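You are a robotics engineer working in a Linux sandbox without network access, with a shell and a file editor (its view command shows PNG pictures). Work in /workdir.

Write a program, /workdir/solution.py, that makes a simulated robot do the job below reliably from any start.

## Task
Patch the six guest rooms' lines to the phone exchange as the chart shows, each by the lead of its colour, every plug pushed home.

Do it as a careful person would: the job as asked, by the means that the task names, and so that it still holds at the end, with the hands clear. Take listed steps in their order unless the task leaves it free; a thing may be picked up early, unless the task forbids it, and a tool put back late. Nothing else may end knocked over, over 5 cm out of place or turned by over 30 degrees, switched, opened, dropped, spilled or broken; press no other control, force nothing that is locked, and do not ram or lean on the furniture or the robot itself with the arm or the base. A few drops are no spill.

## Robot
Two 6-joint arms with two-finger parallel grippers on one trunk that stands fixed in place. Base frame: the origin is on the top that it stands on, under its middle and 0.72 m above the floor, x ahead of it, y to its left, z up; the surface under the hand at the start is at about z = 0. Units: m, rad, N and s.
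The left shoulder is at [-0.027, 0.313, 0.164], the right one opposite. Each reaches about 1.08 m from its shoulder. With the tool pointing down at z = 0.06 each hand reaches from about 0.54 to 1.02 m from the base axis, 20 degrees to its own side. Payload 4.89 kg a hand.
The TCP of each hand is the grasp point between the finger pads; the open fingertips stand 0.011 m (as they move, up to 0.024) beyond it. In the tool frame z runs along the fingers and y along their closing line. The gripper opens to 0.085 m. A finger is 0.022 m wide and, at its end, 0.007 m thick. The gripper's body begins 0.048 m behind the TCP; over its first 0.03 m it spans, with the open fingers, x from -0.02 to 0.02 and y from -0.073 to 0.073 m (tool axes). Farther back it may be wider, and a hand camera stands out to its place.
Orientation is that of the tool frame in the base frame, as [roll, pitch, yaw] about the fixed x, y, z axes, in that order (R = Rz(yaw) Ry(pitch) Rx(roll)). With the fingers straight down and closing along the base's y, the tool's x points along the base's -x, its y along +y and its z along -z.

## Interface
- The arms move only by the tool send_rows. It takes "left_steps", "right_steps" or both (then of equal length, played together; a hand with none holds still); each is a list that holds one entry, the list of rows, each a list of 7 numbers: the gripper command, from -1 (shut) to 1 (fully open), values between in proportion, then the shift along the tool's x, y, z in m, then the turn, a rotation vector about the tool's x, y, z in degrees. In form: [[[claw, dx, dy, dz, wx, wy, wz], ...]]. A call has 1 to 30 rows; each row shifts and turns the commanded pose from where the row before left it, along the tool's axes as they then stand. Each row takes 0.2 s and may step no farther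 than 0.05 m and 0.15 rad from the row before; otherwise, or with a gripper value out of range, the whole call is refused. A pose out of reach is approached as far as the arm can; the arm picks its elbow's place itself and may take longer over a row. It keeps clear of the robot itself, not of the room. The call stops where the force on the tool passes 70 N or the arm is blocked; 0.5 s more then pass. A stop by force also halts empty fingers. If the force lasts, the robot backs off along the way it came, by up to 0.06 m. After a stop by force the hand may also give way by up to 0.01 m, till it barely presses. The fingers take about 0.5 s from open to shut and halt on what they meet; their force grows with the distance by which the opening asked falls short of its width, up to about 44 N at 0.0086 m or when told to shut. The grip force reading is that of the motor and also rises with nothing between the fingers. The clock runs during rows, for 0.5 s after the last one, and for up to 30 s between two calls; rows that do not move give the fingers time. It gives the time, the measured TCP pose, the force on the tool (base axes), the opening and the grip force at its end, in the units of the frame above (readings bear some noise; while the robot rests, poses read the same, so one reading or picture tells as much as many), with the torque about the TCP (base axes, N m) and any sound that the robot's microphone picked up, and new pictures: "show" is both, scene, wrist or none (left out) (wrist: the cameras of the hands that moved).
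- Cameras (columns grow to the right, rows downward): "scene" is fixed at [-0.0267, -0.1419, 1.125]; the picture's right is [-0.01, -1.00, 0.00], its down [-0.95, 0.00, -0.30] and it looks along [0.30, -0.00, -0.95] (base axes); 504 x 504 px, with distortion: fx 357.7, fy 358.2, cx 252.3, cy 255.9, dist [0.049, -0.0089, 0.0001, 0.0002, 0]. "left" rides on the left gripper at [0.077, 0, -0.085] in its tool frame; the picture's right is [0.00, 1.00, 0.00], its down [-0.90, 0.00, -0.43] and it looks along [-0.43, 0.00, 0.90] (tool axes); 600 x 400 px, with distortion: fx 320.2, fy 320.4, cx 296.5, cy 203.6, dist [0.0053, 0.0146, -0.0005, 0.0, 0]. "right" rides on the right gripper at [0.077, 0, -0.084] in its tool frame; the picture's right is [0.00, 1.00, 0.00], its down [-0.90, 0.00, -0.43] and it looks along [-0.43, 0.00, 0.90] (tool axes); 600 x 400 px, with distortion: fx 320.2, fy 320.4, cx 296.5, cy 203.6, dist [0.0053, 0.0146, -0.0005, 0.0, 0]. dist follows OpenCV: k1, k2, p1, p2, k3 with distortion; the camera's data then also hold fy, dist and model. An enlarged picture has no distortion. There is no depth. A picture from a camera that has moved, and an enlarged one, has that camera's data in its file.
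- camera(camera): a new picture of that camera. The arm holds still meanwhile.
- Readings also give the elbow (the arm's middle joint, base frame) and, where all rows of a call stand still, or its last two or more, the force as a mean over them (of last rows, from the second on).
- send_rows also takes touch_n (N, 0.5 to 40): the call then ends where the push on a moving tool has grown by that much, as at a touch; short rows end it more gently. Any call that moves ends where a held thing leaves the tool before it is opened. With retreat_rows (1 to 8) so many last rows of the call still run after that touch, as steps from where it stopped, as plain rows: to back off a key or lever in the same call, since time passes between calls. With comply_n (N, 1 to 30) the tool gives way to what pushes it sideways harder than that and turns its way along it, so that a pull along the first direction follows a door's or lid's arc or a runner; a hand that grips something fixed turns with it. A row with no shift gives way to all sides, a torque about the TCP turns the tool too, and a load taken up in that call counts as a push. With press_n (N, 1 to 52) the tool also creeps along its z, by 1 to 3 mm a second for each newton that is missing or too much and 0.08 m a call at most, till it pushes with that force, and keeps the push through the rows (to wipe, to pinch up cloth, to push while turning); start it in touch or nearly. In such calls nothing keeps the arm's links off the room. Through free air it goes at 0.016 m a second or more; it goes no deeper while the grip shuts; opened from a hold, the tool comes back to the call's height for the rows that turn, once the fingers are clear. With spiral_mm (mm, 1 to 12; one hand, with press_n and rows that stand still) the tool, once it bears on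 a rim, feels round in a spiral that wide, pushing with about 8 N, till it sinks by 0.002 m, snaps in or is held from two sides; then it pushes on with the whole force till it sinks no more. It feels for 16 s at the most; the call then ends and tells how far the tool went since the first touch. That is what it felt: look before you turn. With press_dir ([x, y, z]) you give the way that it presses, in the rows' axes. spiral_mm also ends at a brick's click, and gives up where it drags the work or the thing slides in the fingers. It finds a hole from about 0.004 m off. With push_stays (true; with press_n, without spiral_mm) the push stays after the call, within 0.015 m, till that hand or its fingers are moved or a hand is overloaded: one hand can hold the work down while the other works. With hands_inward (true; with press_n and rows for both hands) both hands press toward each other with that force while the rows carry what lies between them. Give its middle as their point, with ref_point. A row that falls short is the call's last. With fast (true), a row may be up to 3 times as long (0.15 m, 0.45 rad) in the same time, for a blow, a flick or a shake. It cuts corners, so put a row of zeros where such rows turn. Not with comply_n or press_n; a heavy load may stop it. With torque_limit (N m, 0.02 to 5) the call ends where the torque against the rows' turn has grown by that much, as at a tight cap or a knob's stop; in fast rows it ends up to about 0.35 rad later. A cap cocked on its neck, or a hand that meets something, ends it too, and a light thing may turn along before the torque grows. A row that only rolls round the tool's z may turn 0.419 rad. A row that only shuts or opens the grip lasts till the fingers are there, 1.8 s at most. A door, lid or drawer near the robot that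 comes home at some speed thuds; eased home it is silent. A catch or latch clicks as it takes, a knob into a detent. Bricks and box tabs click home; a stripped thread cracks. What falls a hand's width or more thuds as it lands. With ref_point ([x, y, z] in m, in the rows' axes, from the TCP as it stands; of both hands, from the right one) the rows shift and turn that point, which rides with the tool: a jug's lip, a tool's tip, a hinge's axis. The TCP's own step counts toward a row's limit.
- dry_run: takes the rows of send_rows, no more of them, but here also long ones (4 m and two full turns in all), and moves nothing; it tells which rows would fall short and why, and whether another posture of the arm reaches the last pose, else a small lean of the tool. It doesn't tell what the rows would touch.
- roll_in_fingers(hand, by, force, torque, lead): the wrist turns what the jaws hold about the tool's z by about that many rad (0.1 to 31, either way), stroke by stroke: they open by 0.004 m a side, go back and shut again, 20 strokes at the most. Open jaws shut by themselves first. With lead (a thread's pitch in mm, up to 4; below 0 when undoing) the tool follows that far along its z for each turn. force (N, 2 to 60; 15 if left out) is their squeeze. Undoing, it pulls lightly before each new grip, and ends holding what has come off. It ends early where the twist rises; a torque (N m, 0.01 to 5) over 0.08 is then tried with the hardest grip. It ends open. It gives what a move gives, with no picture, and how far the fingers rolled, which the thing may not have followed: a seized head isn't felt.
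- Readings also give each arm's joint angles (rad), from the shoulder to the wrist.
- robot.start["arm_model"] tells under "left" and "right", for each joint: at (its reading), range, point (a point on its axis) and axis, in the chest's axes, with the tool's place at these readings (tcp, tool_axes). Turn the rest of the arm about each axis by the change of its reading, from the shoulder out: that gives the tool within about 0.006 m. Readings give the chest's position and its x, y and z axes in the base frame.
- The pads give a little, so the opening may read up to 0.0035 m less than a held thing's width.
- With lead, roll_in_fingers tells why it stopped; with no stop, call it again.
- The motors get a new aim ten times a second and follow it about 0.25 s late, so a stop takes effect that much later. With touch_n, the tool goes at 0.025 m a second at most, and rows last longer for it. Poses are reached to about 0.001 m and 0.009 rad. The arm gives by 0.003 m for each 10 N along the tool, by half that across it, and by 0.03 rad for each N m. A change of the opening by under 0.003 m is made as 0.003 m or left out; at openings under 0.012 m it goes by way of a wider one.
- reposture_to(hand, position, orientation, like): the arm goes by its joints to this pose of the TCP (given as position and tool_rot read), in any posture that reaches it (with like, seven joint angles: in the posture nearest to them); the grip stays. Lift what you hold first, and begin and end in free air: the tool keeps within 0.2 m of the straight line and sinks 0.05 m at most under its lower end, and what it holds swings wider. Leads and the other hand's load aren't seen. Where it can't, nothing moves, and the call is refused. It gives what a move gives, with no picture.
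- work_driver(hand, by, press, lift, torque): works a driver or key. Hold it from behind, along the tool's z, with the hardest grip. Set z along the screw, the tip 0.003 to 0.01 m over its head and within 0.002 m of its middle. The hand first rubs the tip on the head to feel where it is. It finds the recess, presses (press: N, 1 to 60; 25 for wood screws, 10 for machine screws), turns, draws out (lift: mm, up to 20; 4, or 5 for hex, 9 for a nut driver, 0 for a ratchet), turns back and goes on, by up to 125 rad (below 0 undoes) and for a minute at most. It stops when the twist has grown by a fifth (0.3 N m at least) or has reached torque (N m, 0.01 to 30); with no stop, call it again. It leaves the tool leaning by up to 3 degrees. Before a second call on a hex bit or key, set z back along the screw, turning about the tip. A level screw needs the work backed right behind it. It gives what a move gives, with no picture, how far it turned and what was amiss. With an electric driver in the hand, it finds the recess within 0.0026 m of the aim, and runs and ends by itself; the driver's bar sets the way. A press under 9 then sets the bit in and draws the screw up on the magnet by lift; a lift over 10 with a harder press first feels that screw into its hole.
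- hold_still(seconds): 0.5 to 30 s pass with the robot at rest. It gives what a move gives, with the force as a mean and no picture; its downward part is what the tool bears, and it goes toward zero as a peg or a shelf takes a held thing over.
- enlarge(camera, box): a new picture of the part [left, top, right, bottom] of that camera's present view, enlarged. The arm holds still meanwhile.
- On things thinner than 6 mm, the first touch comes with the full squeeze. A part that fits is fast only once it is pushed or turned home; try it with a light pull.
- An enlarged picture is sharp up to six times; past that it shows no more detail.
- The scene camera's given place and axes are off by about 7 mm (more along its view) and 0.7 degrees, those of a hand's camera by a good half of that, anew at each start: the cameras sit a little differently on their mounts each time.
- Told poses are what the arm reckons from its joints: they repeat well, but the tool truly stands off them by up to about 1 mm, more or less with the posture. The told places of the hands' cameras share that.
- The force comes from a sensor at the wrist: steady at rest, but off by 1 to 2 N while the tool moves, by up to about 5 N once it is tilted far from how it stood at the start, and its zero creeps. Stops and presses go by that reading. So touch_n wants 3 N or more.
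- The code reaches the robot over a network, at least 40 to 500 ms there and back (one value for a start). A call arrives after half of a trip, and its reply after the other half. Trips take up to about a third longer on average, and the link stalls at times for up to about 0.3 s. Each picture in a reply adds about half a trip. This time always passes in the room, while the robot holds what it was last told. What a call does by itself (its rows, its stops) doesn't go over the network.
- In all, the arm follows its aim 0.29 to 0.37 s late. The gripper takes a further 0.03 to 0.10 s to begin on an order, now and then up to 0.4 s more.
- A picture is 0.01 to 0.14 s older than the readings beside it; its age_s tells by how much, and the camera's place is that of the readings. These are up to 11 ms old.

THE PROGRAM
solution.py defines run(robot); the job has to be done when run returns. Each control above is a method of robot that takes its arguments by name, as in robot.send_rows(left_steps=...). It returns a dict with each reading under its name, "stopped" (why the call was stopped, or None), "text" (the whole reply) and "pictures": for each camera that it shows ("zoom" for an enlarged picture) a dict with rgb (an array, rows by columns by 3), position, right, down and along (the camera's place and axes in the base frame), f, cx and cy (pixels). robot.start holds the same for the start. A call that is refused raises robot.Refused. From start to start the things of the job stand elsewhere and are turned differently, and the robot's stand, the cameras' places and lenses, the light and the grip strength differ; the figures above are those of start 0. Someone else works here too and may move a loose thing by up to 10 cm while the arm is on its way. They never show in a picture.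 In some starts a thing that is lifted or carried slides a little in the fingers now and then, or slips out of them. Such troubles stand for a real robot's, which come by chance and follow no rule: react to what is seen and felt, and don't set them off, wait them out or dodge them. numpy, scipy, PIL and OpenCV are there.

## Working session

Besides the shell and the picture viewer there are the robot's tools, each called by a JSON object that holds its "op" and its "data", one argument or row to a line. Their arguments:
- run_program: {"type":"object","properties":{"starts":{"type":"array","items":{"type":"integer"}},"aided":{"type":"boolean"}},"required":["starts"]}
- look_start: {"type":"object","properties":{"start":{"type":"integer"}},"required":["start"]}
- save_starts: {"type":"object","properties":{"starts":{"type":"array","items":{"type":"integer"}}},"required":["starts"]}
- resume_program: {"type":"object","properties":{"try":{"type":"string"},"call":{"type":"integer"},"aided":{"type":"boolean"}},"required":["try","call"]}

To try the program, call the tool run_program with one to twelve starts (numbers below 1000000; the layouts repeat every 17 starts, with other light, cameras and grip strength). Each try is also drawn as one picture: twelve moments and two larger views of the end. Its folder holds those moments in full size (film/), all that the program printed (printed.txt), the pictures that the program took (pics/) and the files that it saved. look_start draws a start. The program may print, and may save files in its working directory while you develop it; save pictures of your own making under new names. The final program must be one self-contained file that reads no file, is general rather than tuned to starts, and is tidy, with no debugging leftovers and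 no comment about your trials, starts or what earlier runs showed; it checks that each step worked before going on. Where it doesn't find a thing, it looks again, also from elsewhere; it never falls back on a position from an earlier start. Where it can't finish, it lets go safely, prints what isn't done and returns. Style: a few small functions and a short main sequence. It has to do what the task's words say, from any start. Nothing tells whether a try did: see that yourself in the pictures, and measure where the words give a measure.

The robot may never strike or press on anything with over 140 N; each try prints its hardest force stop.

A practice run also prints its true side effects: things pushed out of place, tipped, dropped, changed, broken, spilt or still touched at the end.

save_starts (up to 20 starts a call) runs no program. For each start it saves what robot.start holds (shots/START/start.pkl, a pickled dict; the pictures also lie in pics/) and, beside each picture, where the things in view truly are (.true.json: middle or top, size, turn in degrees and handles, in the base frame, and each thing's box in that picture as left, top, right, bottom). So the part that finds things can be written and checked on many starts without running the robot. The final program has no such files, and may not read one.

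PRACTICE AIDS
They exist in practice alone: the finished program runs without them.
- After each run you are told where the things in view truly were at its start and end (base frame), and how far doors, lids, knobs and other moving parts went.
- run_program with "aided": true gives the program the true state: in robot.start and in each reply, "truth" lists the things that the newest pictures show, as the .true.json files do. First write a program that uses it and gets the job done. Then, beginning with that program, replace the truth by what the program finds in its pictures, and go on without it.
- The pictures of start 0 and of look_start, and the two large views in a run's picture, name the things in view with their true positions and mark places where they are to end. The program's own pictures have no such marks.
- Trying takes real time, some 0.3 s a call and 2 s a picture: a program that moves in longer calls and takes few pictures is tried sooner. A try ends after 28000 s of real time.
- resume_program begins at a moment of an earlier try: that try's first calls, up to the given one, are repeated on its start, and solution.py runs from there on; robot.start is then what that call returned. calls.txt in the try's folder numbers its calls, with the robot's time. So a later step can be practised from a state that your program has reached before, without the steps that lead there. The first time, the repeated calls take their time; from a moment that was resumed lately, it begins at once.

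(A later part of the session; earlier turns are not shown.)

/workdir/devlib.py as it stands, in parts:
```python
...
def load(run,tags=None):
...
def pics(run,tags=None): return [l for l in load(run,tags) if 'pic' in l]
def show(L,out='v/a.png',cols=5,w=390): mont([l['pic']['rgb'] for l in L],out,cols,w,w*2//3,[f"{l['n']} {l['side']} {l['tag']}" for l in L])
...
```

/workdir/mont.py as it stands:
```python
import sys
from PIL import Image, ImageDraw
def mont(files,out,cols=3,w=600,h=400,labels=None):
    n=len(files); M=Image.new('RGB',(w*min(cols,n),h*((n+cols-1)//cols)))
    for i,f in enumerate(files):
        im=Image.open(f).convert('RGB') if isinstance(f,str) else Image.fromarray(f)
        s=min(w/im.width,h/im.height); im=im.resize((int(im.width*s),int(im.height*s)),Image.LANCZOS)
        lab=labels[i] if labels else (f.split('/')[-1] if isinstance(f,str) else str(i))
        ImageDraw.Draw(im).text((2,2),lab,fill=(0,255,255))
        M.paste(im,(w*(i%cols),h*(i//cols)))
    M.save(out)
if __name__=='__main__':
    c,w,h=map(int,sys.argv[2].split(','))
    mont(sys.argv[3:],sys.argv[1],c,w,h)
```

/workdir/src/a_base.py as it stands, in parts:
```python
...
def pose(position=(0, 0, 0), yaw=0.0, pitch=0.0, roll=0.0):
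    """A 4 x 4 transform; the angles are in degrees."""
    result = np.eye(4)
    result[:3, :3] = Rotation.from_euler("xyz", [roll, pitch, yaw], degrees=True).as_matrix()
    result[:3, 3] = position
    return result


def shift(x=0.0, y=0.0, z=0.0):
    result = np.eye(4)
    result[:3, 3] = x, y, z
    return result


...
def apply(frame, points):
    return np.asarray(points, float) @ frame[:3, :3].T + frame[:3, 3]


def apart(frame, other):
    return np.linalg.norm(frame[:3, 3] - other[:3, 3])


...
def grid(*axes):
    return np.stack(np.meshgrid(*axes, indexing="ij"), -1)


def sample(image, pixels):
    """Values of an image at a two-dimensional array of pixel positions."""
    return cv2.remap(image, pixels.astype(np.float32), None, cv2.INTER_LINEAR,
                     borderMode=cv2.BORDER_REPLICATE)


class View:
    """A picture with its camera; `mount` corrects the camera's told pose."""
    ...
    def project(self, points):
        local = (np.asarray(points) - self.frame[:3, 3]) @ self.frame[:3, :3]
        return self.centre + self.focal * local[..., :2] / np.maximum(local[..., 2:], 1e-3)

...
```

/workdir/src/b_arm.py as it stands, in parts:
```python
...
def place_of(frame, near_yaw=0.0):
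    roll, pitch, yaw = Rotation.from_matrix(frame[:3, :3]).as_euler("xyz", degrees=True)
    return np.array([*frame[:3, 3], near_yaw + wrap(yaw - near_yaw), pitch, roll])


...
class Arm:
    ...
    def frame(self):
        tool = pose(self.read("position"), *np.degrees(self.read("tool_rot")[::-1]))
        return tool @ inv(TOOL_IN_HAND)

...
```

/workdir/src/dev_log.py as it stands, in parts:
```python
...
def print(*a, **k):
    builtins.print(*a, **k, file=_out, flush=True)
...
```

View /workdir/v/a.png

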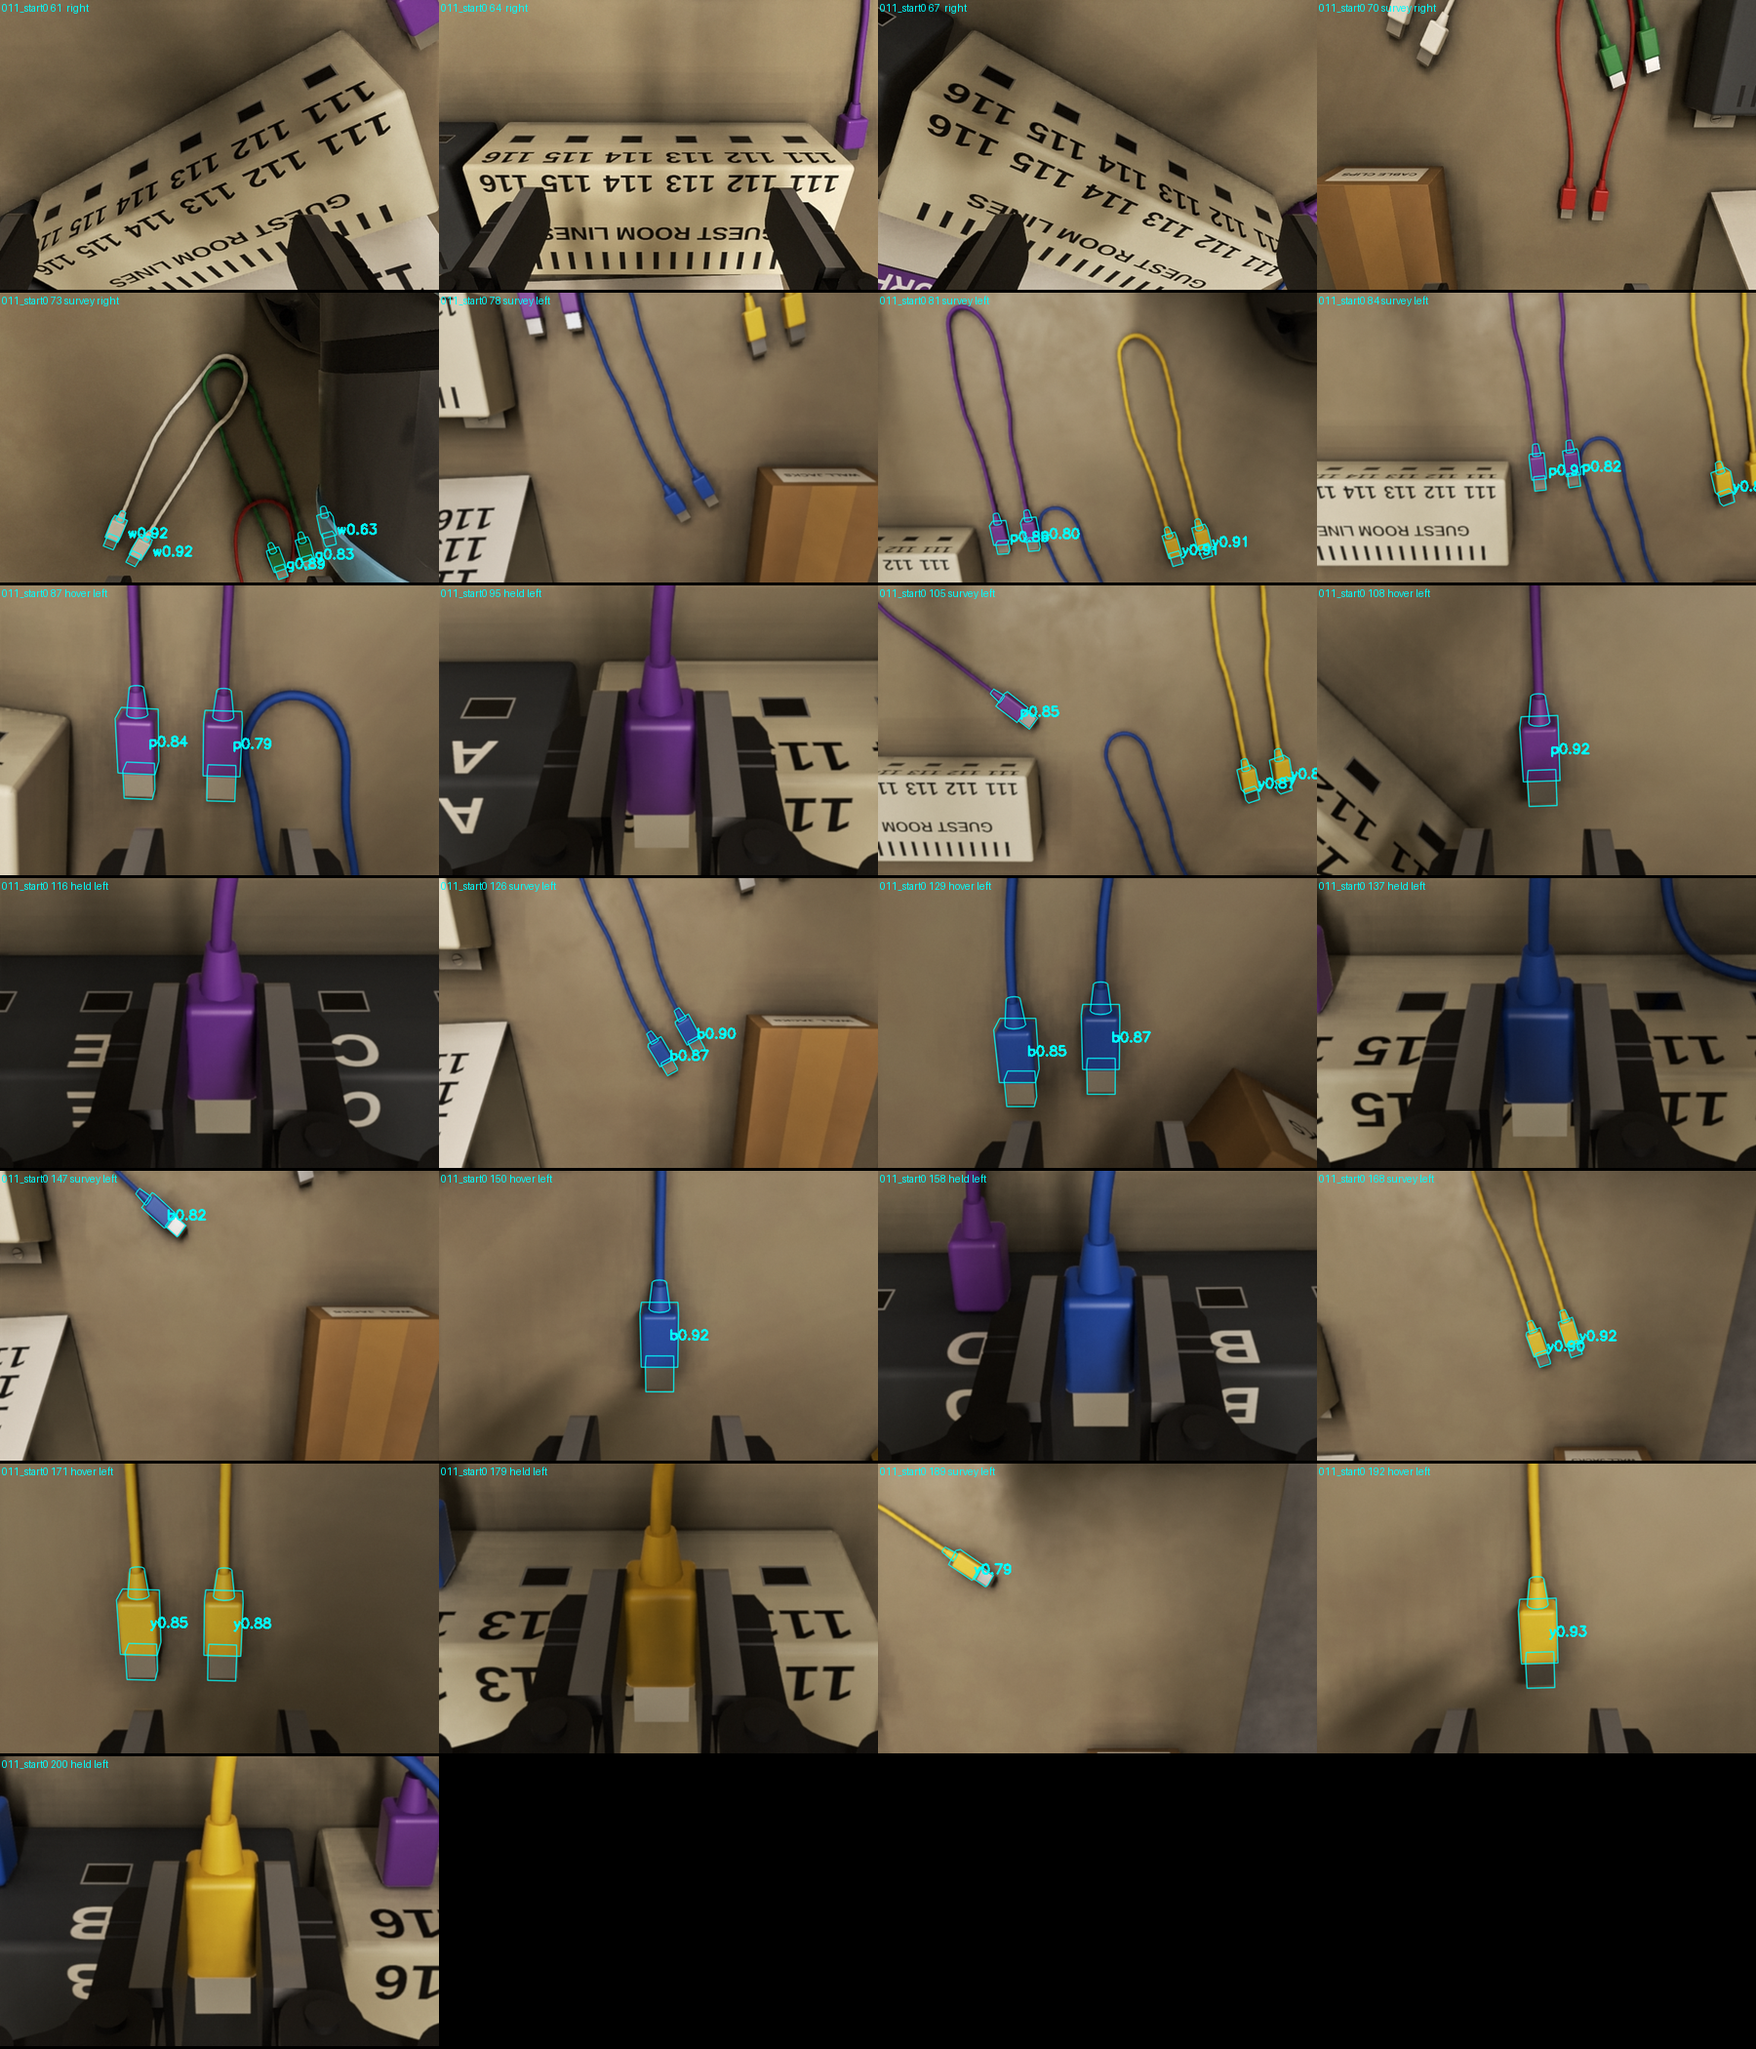

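```bash
cd /workdir && cat runs/011_start*/dry.txt | sed 's/^[0-9]* //; s/[-0-9.]\+/N/g' | sort | uniq -c | sort -rn | head -12 | cut -c1-260; grep -h "push" runs/011_start*/out.txt | grep -v "\-3.0 ->" | cut -c5-90 | head -70; python3 - <<'E'
from devlib import *
l=[x for x in pics('011_start0','held')][0]
print(l['truth'][:3]); print({k:v for k,v in l['pic'].items() if k!='rgb'})
E
```

```text
     44 right hand would fall short: row N (row N: the arm would meet the robot's body; short by N m and N rad; no clear posture reaches the last pose from here)
     38 left hand would fall short: row N, N, N, N, N, N (row N: the arm would meet the robot's body; short by N m and N rad; no clear posture reaches the last pose from here)
     18 right hand would fall short: row N, N, N, N (row N: the arm would meet the robot's body; short by N m and N rad; no clear posture reaches the last pose from here)
     17 right hand would fall short: row N (row N: the arm would meet the robot's body; short by N m and N rad; another posture of the arm reaches the last pose)
     16 left hand would fall short: row N, N, N, N, N, N, N, N, N, N (row N: the arm would meet the robot's body; short by N m and N rad; no clear posture reaches the last pose from here)
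     16 left hand would fall short: row N, N, N, N, N, N, N, N (row N: the arm would meet the robot's body; short by N m and N rad; no clear posture reaches the last pose from here)
     14 right hand would fall short: row N, N (row N: the arm would meet the robot's body; short by N m and N rad; no clear posture reaches the last pose from here; it does with the tool turned by [N, N, N] rad about t
     13 left hand would fall short: row N, N, N, N, N, N, N, N (row N: joint N at its end (N is at the shoulder); short by N m and N rad; no clear posture reaches the last pose from here)
     13 left hand would fall short: row N, N, N, N, N (row N: joint N at its end (N is at the shoulder); short by N m and N rad; no clear posture reaches the last pose from here)
     12 right hand would fall short: row N (row N: the arm would meet the robot's body; short by N m and N rad; no clear posture reaches the last pose from here; it does with the tool turned by [N, N, N] rad about the 
     11 left hand would fall short: row N (row N: the arm would meet the robot's body; short by N m and N rad; no clear posture reaches the last pose from here; it does with the tool turned by [N, N, N] rad about the base
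     10 right hand would fall short: row N, N (row N: the arm would meet the robot's body; short by N m and N rad; another posture of the arm reaches the last pose)
push [0. 0.] 6.0 -> 5.1 [-4.1  0.1  0.4] 
push [0. 0.] 20.0 -> 12.4 [-23.3  -0.8   4.4] heard: snap
push [0. 0.] 12.4 -> 12.5 [-1.1 -0.4 -0.1] heard: snap
push [0. 0.] 6.0 -> 4.1 [-4.4  0.1  2.6] 
push [0. 0.] 20.0 -> 13.5 [-18.9   3.    4.4] heard: snap
push [0. 0.] 13.5 -> 13.4 [-1.6  0.8  2.8] heard: snap
push [0. 0.] 6.0 -> 3.8 [-5.  -0.1  0.6] 
push [0. 0.] 20.0 -> 12.8 [-21.9   0.    6.4] heard: snap
push [0. 0.] 12.8 -> 12.9 [-0.9 -0.1 -0.1] heard: snap
push [0. 0.] 6.0 -> 4.7 [-3.3  0.5  3.8] 
push [0. 0.] 20.0 -> 13.4 [-16.5   1.7   5. ] heard: snap
push [0. 0.] 13.4 -> 13.4 [-0.9  0.8  2.9] heard: snap
push [0. 0.] 6.0 -> 3.9 [-5.  -0.3  2. ] 
push [0. 0.] 20.0 -> 12.5 [-23.2  -0.1   7.6] heard: snap
push [0. 0.] 12.5 -> 12.5 [-1.2 -0.7  2.6] heard: snap
push [0. 0.] 6.0 -> 4.7 [-6.4  0.8  0.9] 
push [0. 0.] 20.0 -> 12.9 [-21.    0.6   4. ] heard: snap
push [0. 0.] 12.9 -> 12.9 [ 0.4 -0.3  0.3] heard: snap
push [0. 0.] 6.0 -> 5.1 [-4.3  0.5  1.6] 
push [0. 0.] 20.0 -> 12.7 [-26.3  -0.8   8.5] heard: snap
push [0. 0.] 12.7 -> 12.7 [0.4 0.3 2.3] heard: snap
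push [0. 0.] 6.0 -> 1.8 [-15.8   0.6   5.1] 
push [0. 2.] 6.0 -> 2.2 [-13.2   0.    2.3] 
push [ 0. -2.] 6.0 -> 0.3 [-20.1   0.5   4.7] 
push [1.5 0. ] 6.0 -> 1.3 [-16.9  -3.4   5. ] 
push [-1.5  0. ] 6.0 -> 0.3 [-19.9  -1.9   5.5] 
push [0. 0.] 6.0 -> 2.1 [-10.7   0.9   1.3] 
push [0. 0.] 20.0 -> 6.4 [-33.    3.6   2.9] 
push [0. 0.] 24.0 -> 10.1 [-34.8   4.4   3.3] heard: snap
push [0. 0.] 10.1 -> 10.1 [-1.5 -0.1  0.1] heard: snap
push [0. 0.] 6.0 -> 5.5 [-4.   1.1  2.3] 
push [0. 0.] 20.0 -> 13.0 [-25.6  -1.7   4.7] heard: snap
push [0. 0.] 13.0 -> 13.0 [-1.4  0.1  0.5] heard: snap
push [0. 0.] 6.0 -> 4.9 [-6.5  0.7  1.7] 
push [0. 0.] 20.0 -> 13.4 [-25.3   1.8   8. ] heard: snap
push [0. 0.] 13.4 -> 13.5 [-0.8  0.9  0. ] heard: snap
push [0. 0.] 6.0 -> 1.0 [-16.8  -1.    4.1] 
push [0. 2.] 6.0 -> 1.0 [-16.8  -1.7   3.7] 
push [ 0. -2.] 6.0 -> 5.4 [-3.9  0.5 -2.5] 
push [ 0. -2.] 20.0 -> 13.4 [-22.8   0.    3.6] heard: snap
push [ 0. -2.] 13.4 -> 13.7 [-0.5  0.7  0.8] heard: snap
push [0. 0.] 6.0 -> 4.6 [-4.2  0.9  0.6] 
push [0. 0.] 20.0 -> 13.3 [-23.3   1.1   4.3] heard: snap
push [0. 0.] 13.3 -> 13.4 [ 0.   1.  -0.3] heard: snap
push [0. 0.] 6.0 -> 4.5 [-3.6  1.6  1.2] 
push [0. 0.] 20.0 -> 13.8 [-16.4   0.    2.6] heard: snap
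push [0. 0.] 13.8 -> 13.9 [0.1 0.5 0.4] heard: snap
push [0. 0.] 6.0 -> 4.7 [-4.3 -1.1  0.7] 
push [0. 0.] 20.0 -> 12.5 [-26.    0.9   6.2] heard: snap
push [0. 0.] 12.5 -> 12.4 [ 0.6  0.3 -3.6] heard: snap
push [0. 0.] 6.0 -> 0.3 [-18.9   2.1   4.5] 
push [0. 2.] 6.0 -> 0.2 [-18.4   0.8   4.2] 
push [ 0. -2.] 6.0 -> 4.2 [-7.  -3.7 -2.8] 
push [ 0. -2.] 20.0 -> 13.8 [-20.1  -3.5   1.1] heard: snap
push [ 0. -2.] 13.8 -> 13.9 [-1.2 -2.2 -2.9] heard: snap
push [0. 0.] 6.0 -> 4.2 [-6.5 -1.1  2.3] 
push [0. 0.] 20.0 -> 13.2 [-22.3   0.9   6.4] heard: snap
push [0. 0.] 13.2 -> 13.3 [-0.7  0.1 -0.8] heard: snap
push [0. 0.] 6.0 -> 4.1 [-7.7 -0.5  2.1] 
push [0. 0.] 20.0 -> 12.7 [-20.4  -3.5   2. ] heard: snap
push [0. 0.] 12.7 -> 12.7 [-1.4 -1.3 -2.2] heard: snap
push [0. 0.] 6.0 -> 4.3 [-5.6 -0.6  0.7] 
push [0. 0.] 20.0 -> 13.1 [-17.5  -1.5   2.3] heard: snap
push [0. 0.] 13.1 -> 13.1 [-1.4  1.   0.5] heard: snap
push [0. 0.] 6.0 -> 4.7 [-4.  -0.9  1.2] 
push [0. 0.] 20.0 -> 13.3 [-18.8  -1.8   3.4] heard: snap
push [0. 0.] 13.3 -> 13.2 [-3.  -0.6  0.9] heard: snap
push [0. 0.] 6.0 -> 4.7 [-4.3  0.3  0.3] 
push [0. 0.] 20.0 -> 12.4 [-23.4   0.2   5.7] heard: snap
push [0. 0.] 12.4 -> 12.4 [0.  1.2 0.1] heard: snap
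[{'name': 'red patch lead', 'centre': [0.367, -0.47, 0.003], 'corners': [[0.288, -0.492, 0.006], [0.467, -0.488, 0.007], [0.47, -0.454, 0.007], [0.288, -0.454, 0.004]], 'top_z': 0.007}, {'name': 'red phone plug', 'centre': [0.491, -0.455, 0.007], 'size': [0.015, 0.014, 0.047], 'yaw': -94.0, 'tilt': 90, 'foot_top_z': [0.0, 0.014]}, {'name': 'red phone plug', 'centre': [0.489, -0.489, 0.007], 'size': [0.015, 0.014, 0.047], 'yaw': -94.0, 'tilt': 90, 'foot_top_z': [0.0, 0.014]}]
{'position': array([ 0.2 , -0.12,  0.19]), 'right': array([ 0.,  1., -0.]), 'down': array([ 0.9 , -0.  ,  0.43]), 'along': array([ 0.43, -0.  , -0.9 ]), 'f': 881.2, 'cx': 321.9, 'cy': 12.4, 'age_s': 0.044}
```

```bash
cd /workdir && cat > t12.py <<'E'
from devlib import *
import matplotlib
E
python3 -c "import matplotlib" 2>&1 | tail -1
cat > t12.py <<'E'
from devlib import *
H=[]
for r in ('011_start0','011_start3','011_start11'):
    A=load(r,'held')
    for l,n in zip(A,A[1:]):
        if 'pic' in l: H.append((r,l,n))
pickle.dump(H,open('held.pkl','wb'))
ims=[]
for r,l,n in H:
    v=View(l['pic'],l['mount']); F=l['hand']@inv(n['grip'])
    T=[pose(t['centre'], t['yaw']+90) @ shift(-.004) for t in l['truth'] if COLOURS[n['colour']]+' phone' in t['name'] and 'yaw' in t]
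    tt=[t for t in l['truth'] if COLOURS[n['colour']]+' phone' in t['name'] and 'yaw' in t]
    k=np.argmin([apart(a,F) for a in T]) if T else None
    print(r,l['n'],COLOURS[n['colour']],(inv(F)@T[k])[:3,3]*1e3 if T else None,tt[k].get('tilt') if T else None, apply(inv(F),v.frame[:3,3])*1e3)
    # rectify on the plane z=4mm
    P=grid(np.arange(-34,34,.1),np.arange(-10,10,.1),[4])[:,:,0]*MM
    im=sample(v.rgb,v.project(apply(F,P))); im=(255*(im/255)**.6).astype(np.uint8)
    for x in range(-30,31,5): im[int((x+34)*10),:12 if x%10==0 else 6]=(0,255,255)
    ims.append(im)
cv2.imwrite('v/a.png',np.vstack([np.hstack(ims[:9]),np.hstack(ims[9:18])])[...,::-1])
E
python3 t12.py
```

```text
ModuleNotFoundError: No module named 'matplotlib'
011_start0 95 purple None None [-83.66   3.25 107.71]
011_start0 116 purple None None [-83.77   3.23 107.5 ]
011_start0 137 blue [ 0.66 -0.03  0.3 ] 90 [-83.65   3.33 107.84]
011_start0 158 blue [ 0.45 -0.21  0.  ] 90 [-83.69   3.51 107.82]
011_start0 179 yellow [ 0.9  -0.13 -0.6 ] 92 [-83.8    3.73 107.46]
011_start0 200 yellow [ 0.34 -0.27 -0.6 ] 93 [-83.56   3.47 107.69]
011_start0 312 green [1.04 0.18 0.  ] 90 [-78.03   0.05 103.28]
011_start0 346 green [ 1.26 -1.31 -0.52] 90 [-77.99  -0.08 106.57]
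011_start0 450 white [3.5  0.21 0.4 ] 90 [-83.5    3.41 107.87]
011_start3 224 yellow [ 1.46 -0.29 -0.2 ] 90 [-75.74   3.09  99.13]
011_start3 246 yellow [ 8.67 -0.4   2.43] 96 [-75.83   3.04  99.07]
011_start3 274 blue [ 1.2 -0.4 -0.4] 90 [-76.2    2.93  99.08]
011_start3 344 green [1.06 0.09 1.33] 90 [-75.72   4.05 109.2 ]
011_start3 399 red [ 0.38  0.42 -0.7 ] 90 [-76.01   3.93 108.8 ]
011_start3 473 white [-0.44 -0.53 -0.4 ] 90 [-76.22   3.81 109.07]
011_start3 543 green [ 1.1  -0.43  0.3 ] 90 [-75.99   3.56 109.12]
011_start11 137 blue [ 0.1  -0.25 -0.6 ] 90 [-75.7    3.06 103.  ]
011_start11 558 purple None None [-75.81   2.82 103.09]
011_start11 580 purple None None [-75.83   2.98 103.07]
011_start11 624 green [-0.5   0.39 -0.4 ] 90 [-74.36  -0.42 109.28]
011_start11 835 white [-0.92  0.07  0.8 ] 90 [-74.5   -0.65 109.08]
011_start11 885 white [-3.1   0.18  3.5 ] 90 [-74.96  -0.27 109.19]
```

View /workdir/v/a.png

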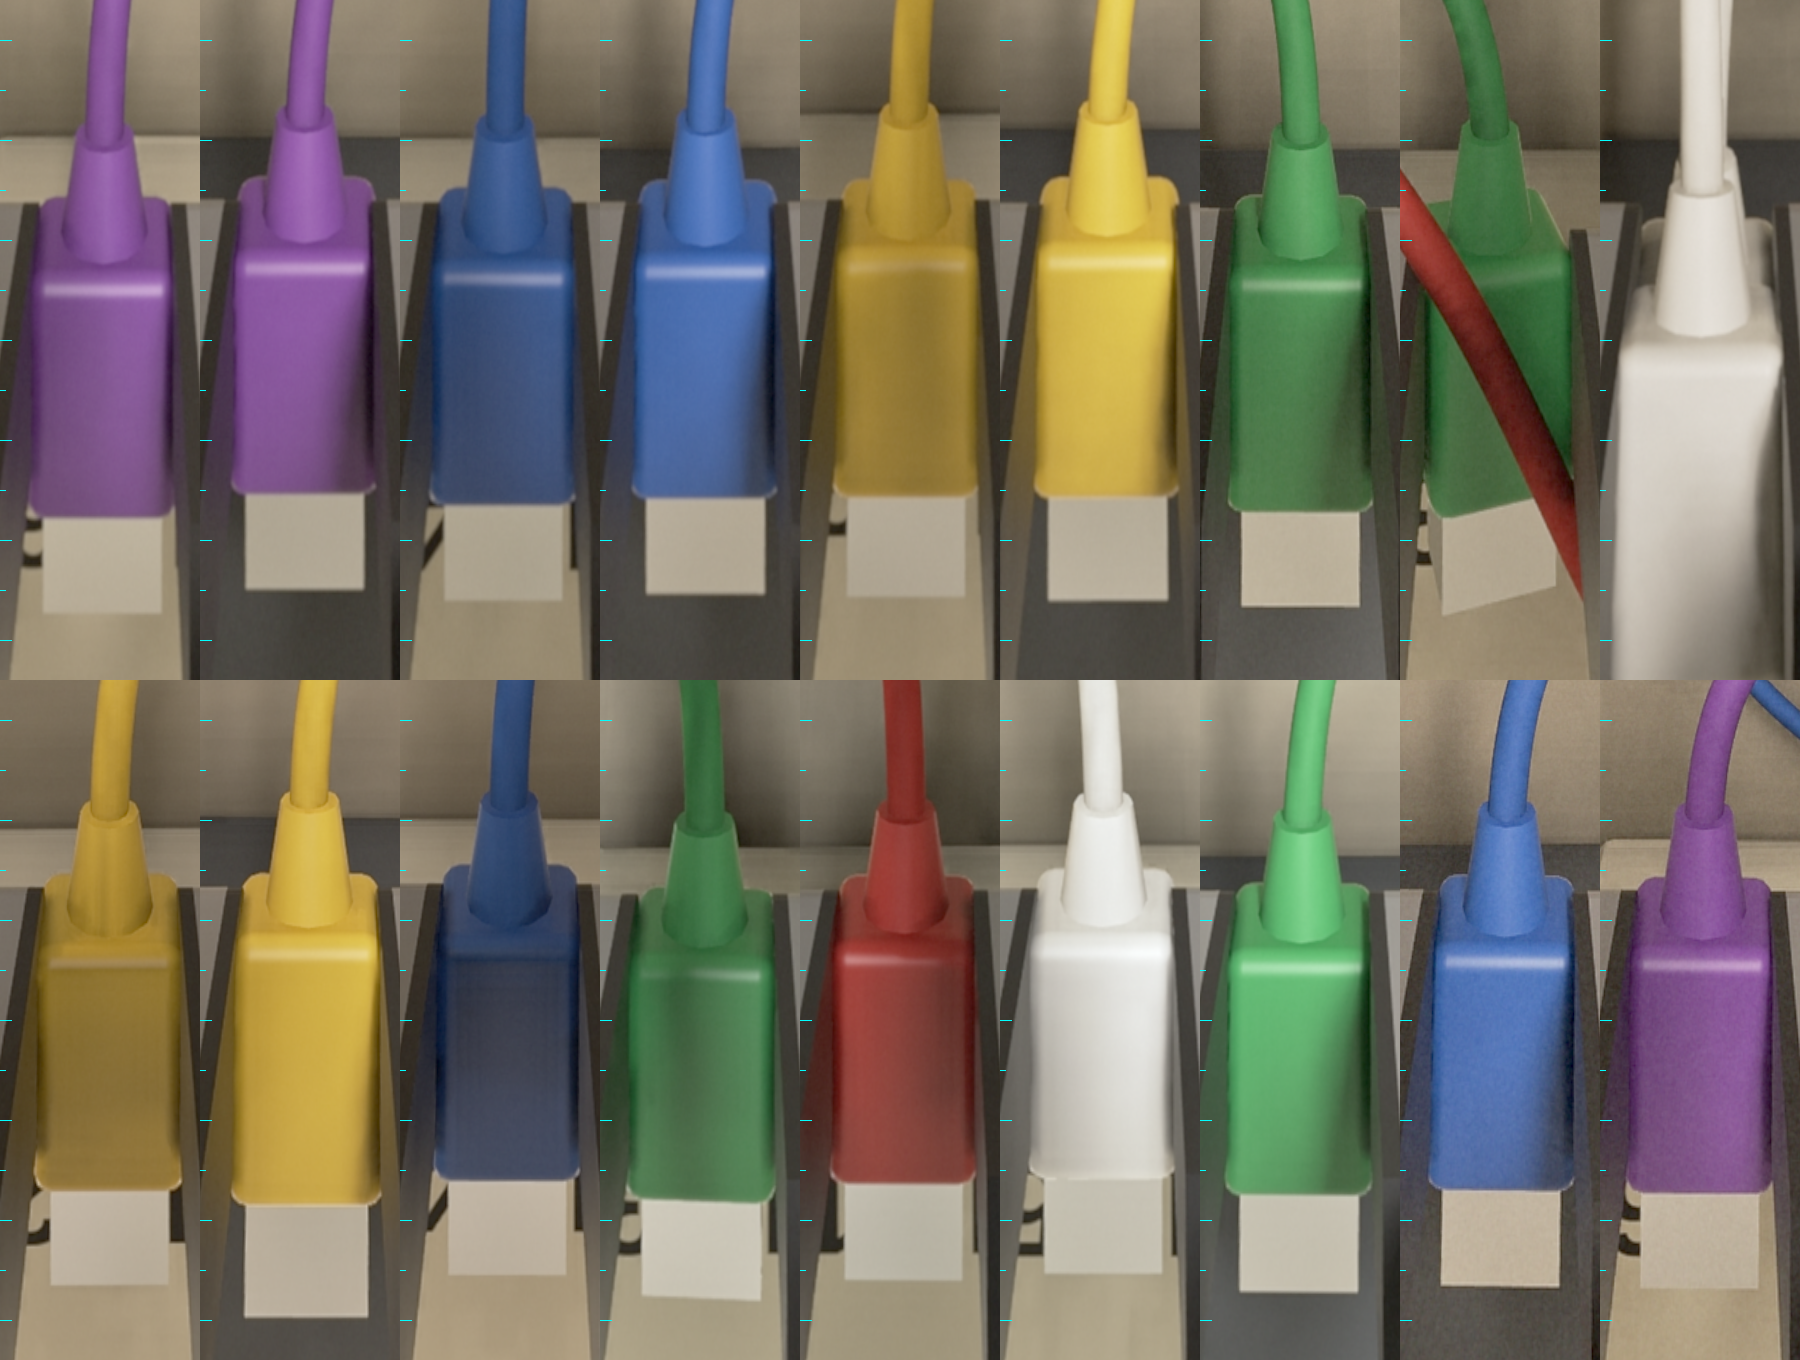

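```bash
cd /workdir && cat > src/e_leadz_held.py <<'E'


# ---------------------------------------------------------------- seeing a plug in the fingers

def both_sides(*edges):
    return [np.multiply(edge, [1, side, 1]) for edge in edges for side in (1, -1)]


NOSE_EDGES = both_sides([(26.5, 0, 4), (26.5, 5, 4)], [(19, 5.9, 4), (26, 5.9, 4)])
EDGES_FROM_BEHIND = NOSE_EDGES + both_sides(
    [(14.3, 0, 6.6), (14.3, 5, 6.6)], [(-8.6, 4.1, -6.6), (-8.6, 5.8, -6.6)], [(-19, 2.9, 0), (-15, 3.4, 0)])
EDGES_FROM_AHEAD = NOSE_EDGES + both_sides(
    [(14.7, 0, 4), (14.7, 5, 4)], [(26.5, 0, -4), (26.5, 5, -4)], [(-8.6, 4, 6.6), (-8.6, 5.8, 6.6)])


def fit_held_plug(view, expected):
    """The frame near the expected one at which a plug's edges show best, and how well they show."""
    ends = np.array(EDGES_FROM_BEHIND if (inv(expected) @ view.frame)[0, 3] < 0 else EDGES_FROM_AHEAD) * MM
    x, y, z = np.linspace(ends[:, 0], ends[:, 1], 8).T
    lengthwise = ends[:, 0, 0] != ends[:, 1, 0]

    def contrast(moves, blur):
        dx, dy, dz, pitch = (moves * [MM, MM, MM, np.pi / 180]).T[..., None, None]
        points = [dx + x * np.cos(pitch) + z * np.sin(pitch), dy + y, dz + z * np.cos(pitch) - x * np.sin(pitch)]
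        pixels = view.project(apply(expected, np.stack(points, -1))).reshape(len(moves), -1, 2)
        slopes = np.gradient(cv2.GaussianBlur(np.sqrt(view.rgb), (0, 0), blur) * blur, axis=(0, 1))
        down, across = (np.linalg.norm(sample(slope, pixels).reshape(-1, *x.shape, 3).mean(2), axis=2) for slope in slopes)
        return np.log(0.03 + np.where(lengthwise, across, down)).mean(1)

    def search(around, steps, counts, blur):
        tries = grid(*[step * np.arange(-count, count + 1) for step, count in zip(steps, counts)]).reshape(-1, 4)
        moves = around + tries
        scores = contrast(moves, blur) - 0.1 * np.linalg.norm(moves / [3, 2, 3, 6], axis=1)
        return scores.max(), moves[scores.argmax()]

    _, move = search(0, (0.5, 1, 1, 2), (14, 1, 7, 10), 3.5)
    _, move = search(move, (0.25, 0.2, 0.5, 0.7), (12, 3, 6, 5), 1.8)
    score, move = search(move, (0.1, 0.1, 0.2, 0.3), (12, 2, 5, 5), 1.3)
    return score, expected @ pose(move[:3] * MM, pitch=move[3])
E
cat > t13.py <<'E'
from devlib import *
H=pickle.load(open('held.pkl','rb'))
for r,l,n in H:
    v=View(l['pic'],l['mount']); F=l['hand']@inv(n['grip'])
    tt=[t for t in l['truth'] if COLOURS[n['colour']]+' phone' in t['name'] and 'yaw' in t]
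    t=min(tt,key=lambda t:np.linalg.norm(t['centre']-F[:3,3])) if tt else None
    t0=time.time(); s,G=fit_held_plug(v,F); D=inv(F)@G
    print(r[9:],l['n'],COLOURS[n['colour']],round(s,2),'fit',place_of(D)[[0,1,2,4]]*[1e3,1e3,1e3,1],'nose dz %.1f'%(apply(D,(.0265,0,0))[2]*1e3),'true',(apply(inv(F),t['centre'])*1e3-[4.8,0,0],t['tilt']) if t else '',round(time.time()-t0,1))
E
python3 t13.py
```

```text
0 95 purple 0.1 fit [ 1.35  0.2  -0.2   0.8 ] nose dz -0.6 true  1.7
0 116 purple 0.64 fit [-0.45  0.4  -0.9   0.4 ] nose dz -1.1 true  1.3
0 137 blue 0.24 fit [ 0.6  0.2 -0.7  1. ] nose dz -1.2 true (array([-0.14, -0.02,  0.31]), 90) 1.4
0 158 blue 0.67 fit [-0.4  0.5 -0.4  0.6] nose dz -0.7 true (array([-0.35, -0.17,  0.03]), 90) 1.3
0 179 yellow -0.04 fit [ 0.55  0.5  -1.9  -1.3 ] nose dz -1.3 true (array([ 0.1 , -0.12, -0.6 ]), 92) 1.3
0 200 yellow 0.76 fit [-0.6  0.7 -0.8 -2.1] nose dz 0.2 true (array([-0.46, -0.26, -0.61]), 93) 1.4
0 312 green 0.62 fit [ 0.7  0.  -0.1  1.2] nose dz -0.7 true (array([0.24, 0.17, 0.01]), 90) 1.3
0 346 green -0.76 fit [ 2.  -1.1 -1.5  1.7] nose dz -2.3 true (array([ 0.46, -1.3 , -0.53]), 90) 1.3
0 450 white -0.74 fit [ 1.3  0.5  3.1 -9.7] nose dz 7.6 true (array([2.7 , 0.22, 0.4 ]), 90) 1.4
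3 224 yellow 0.14 fit [ 1.1  0.9 -0.7  1. ] nose dz -1.2 true (array([ 0.66, -0.25, -0.21]), 90) 1.5
3 246 yellow 0.75 fit [-0.2  0.7  1.1 -5. ] nose dz 3.4 true (array([-0.13, -0.4 ,  2.42]), 96) 1.4
3 274 blue 0.34 fit [ 0.4  0.7 -1.1  0.7] nose dz -1.4 true (array([ 0.4 , -0.39, -0.4 ]), 90) 1.5
3 344 green 0.22 fit [1.55 0.   0.1  1.1 ] nose dz -0.4 true (array([0.26, 0.08, 1.32]), 90) 1.5
3 399 red 0.18 fit [ 0.6  0.2 -0.7  1. ] nose dz -1.2 true (array([-0.42,  0.43, -0.71]), 90) 1.4
3 473 white 0.22 fit [-0.45  0.2   0.1   2.3 ] nose dz -1.0 true (array([-1.24, -0.54, -0.41]), 90) 1.3
3 543 green 0.66 fit [ 1.3 -0.1 -0.4  0.6] nose dz -0.7 true (array([ 0.3 , -0.42,  0.3 ]), 90) 1.4
11 137 blue 0.65 fit [ 0.75  0.1  -0.3   0.7 ] nose dz -0.6 true (array([-0.7 , -0.29, -0.6 ]), 90) 1.4
11 558 purple 0.14 fit [ 1.05  0.   -0.4   0.7 ] nose dz -0.7 true  1.5
11 580 purple 0.58 fit [-0.3  0.1  1.3 -5.6] nose dz 3.9 true  1.4
11 624 green 0.7 fit [0.15 0.4  0.2  0.4 ] nose dz 0.0 true (array([-1.3,  0.4, -0.4]), 90) 1.5
11 835 white 0.56 fit [-0.8  0.3  0.9  1.6] nose dz 0.2 true (array([-1.72,  0.07,  0.81]), 90) 1.5
11 885 white -1.28 fit [-3.3 -1.7 -0.4  7.3] nose dz -3.8 true (array([-3.9 ,  0.19,  3.5 ]), 90) 1.3
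```

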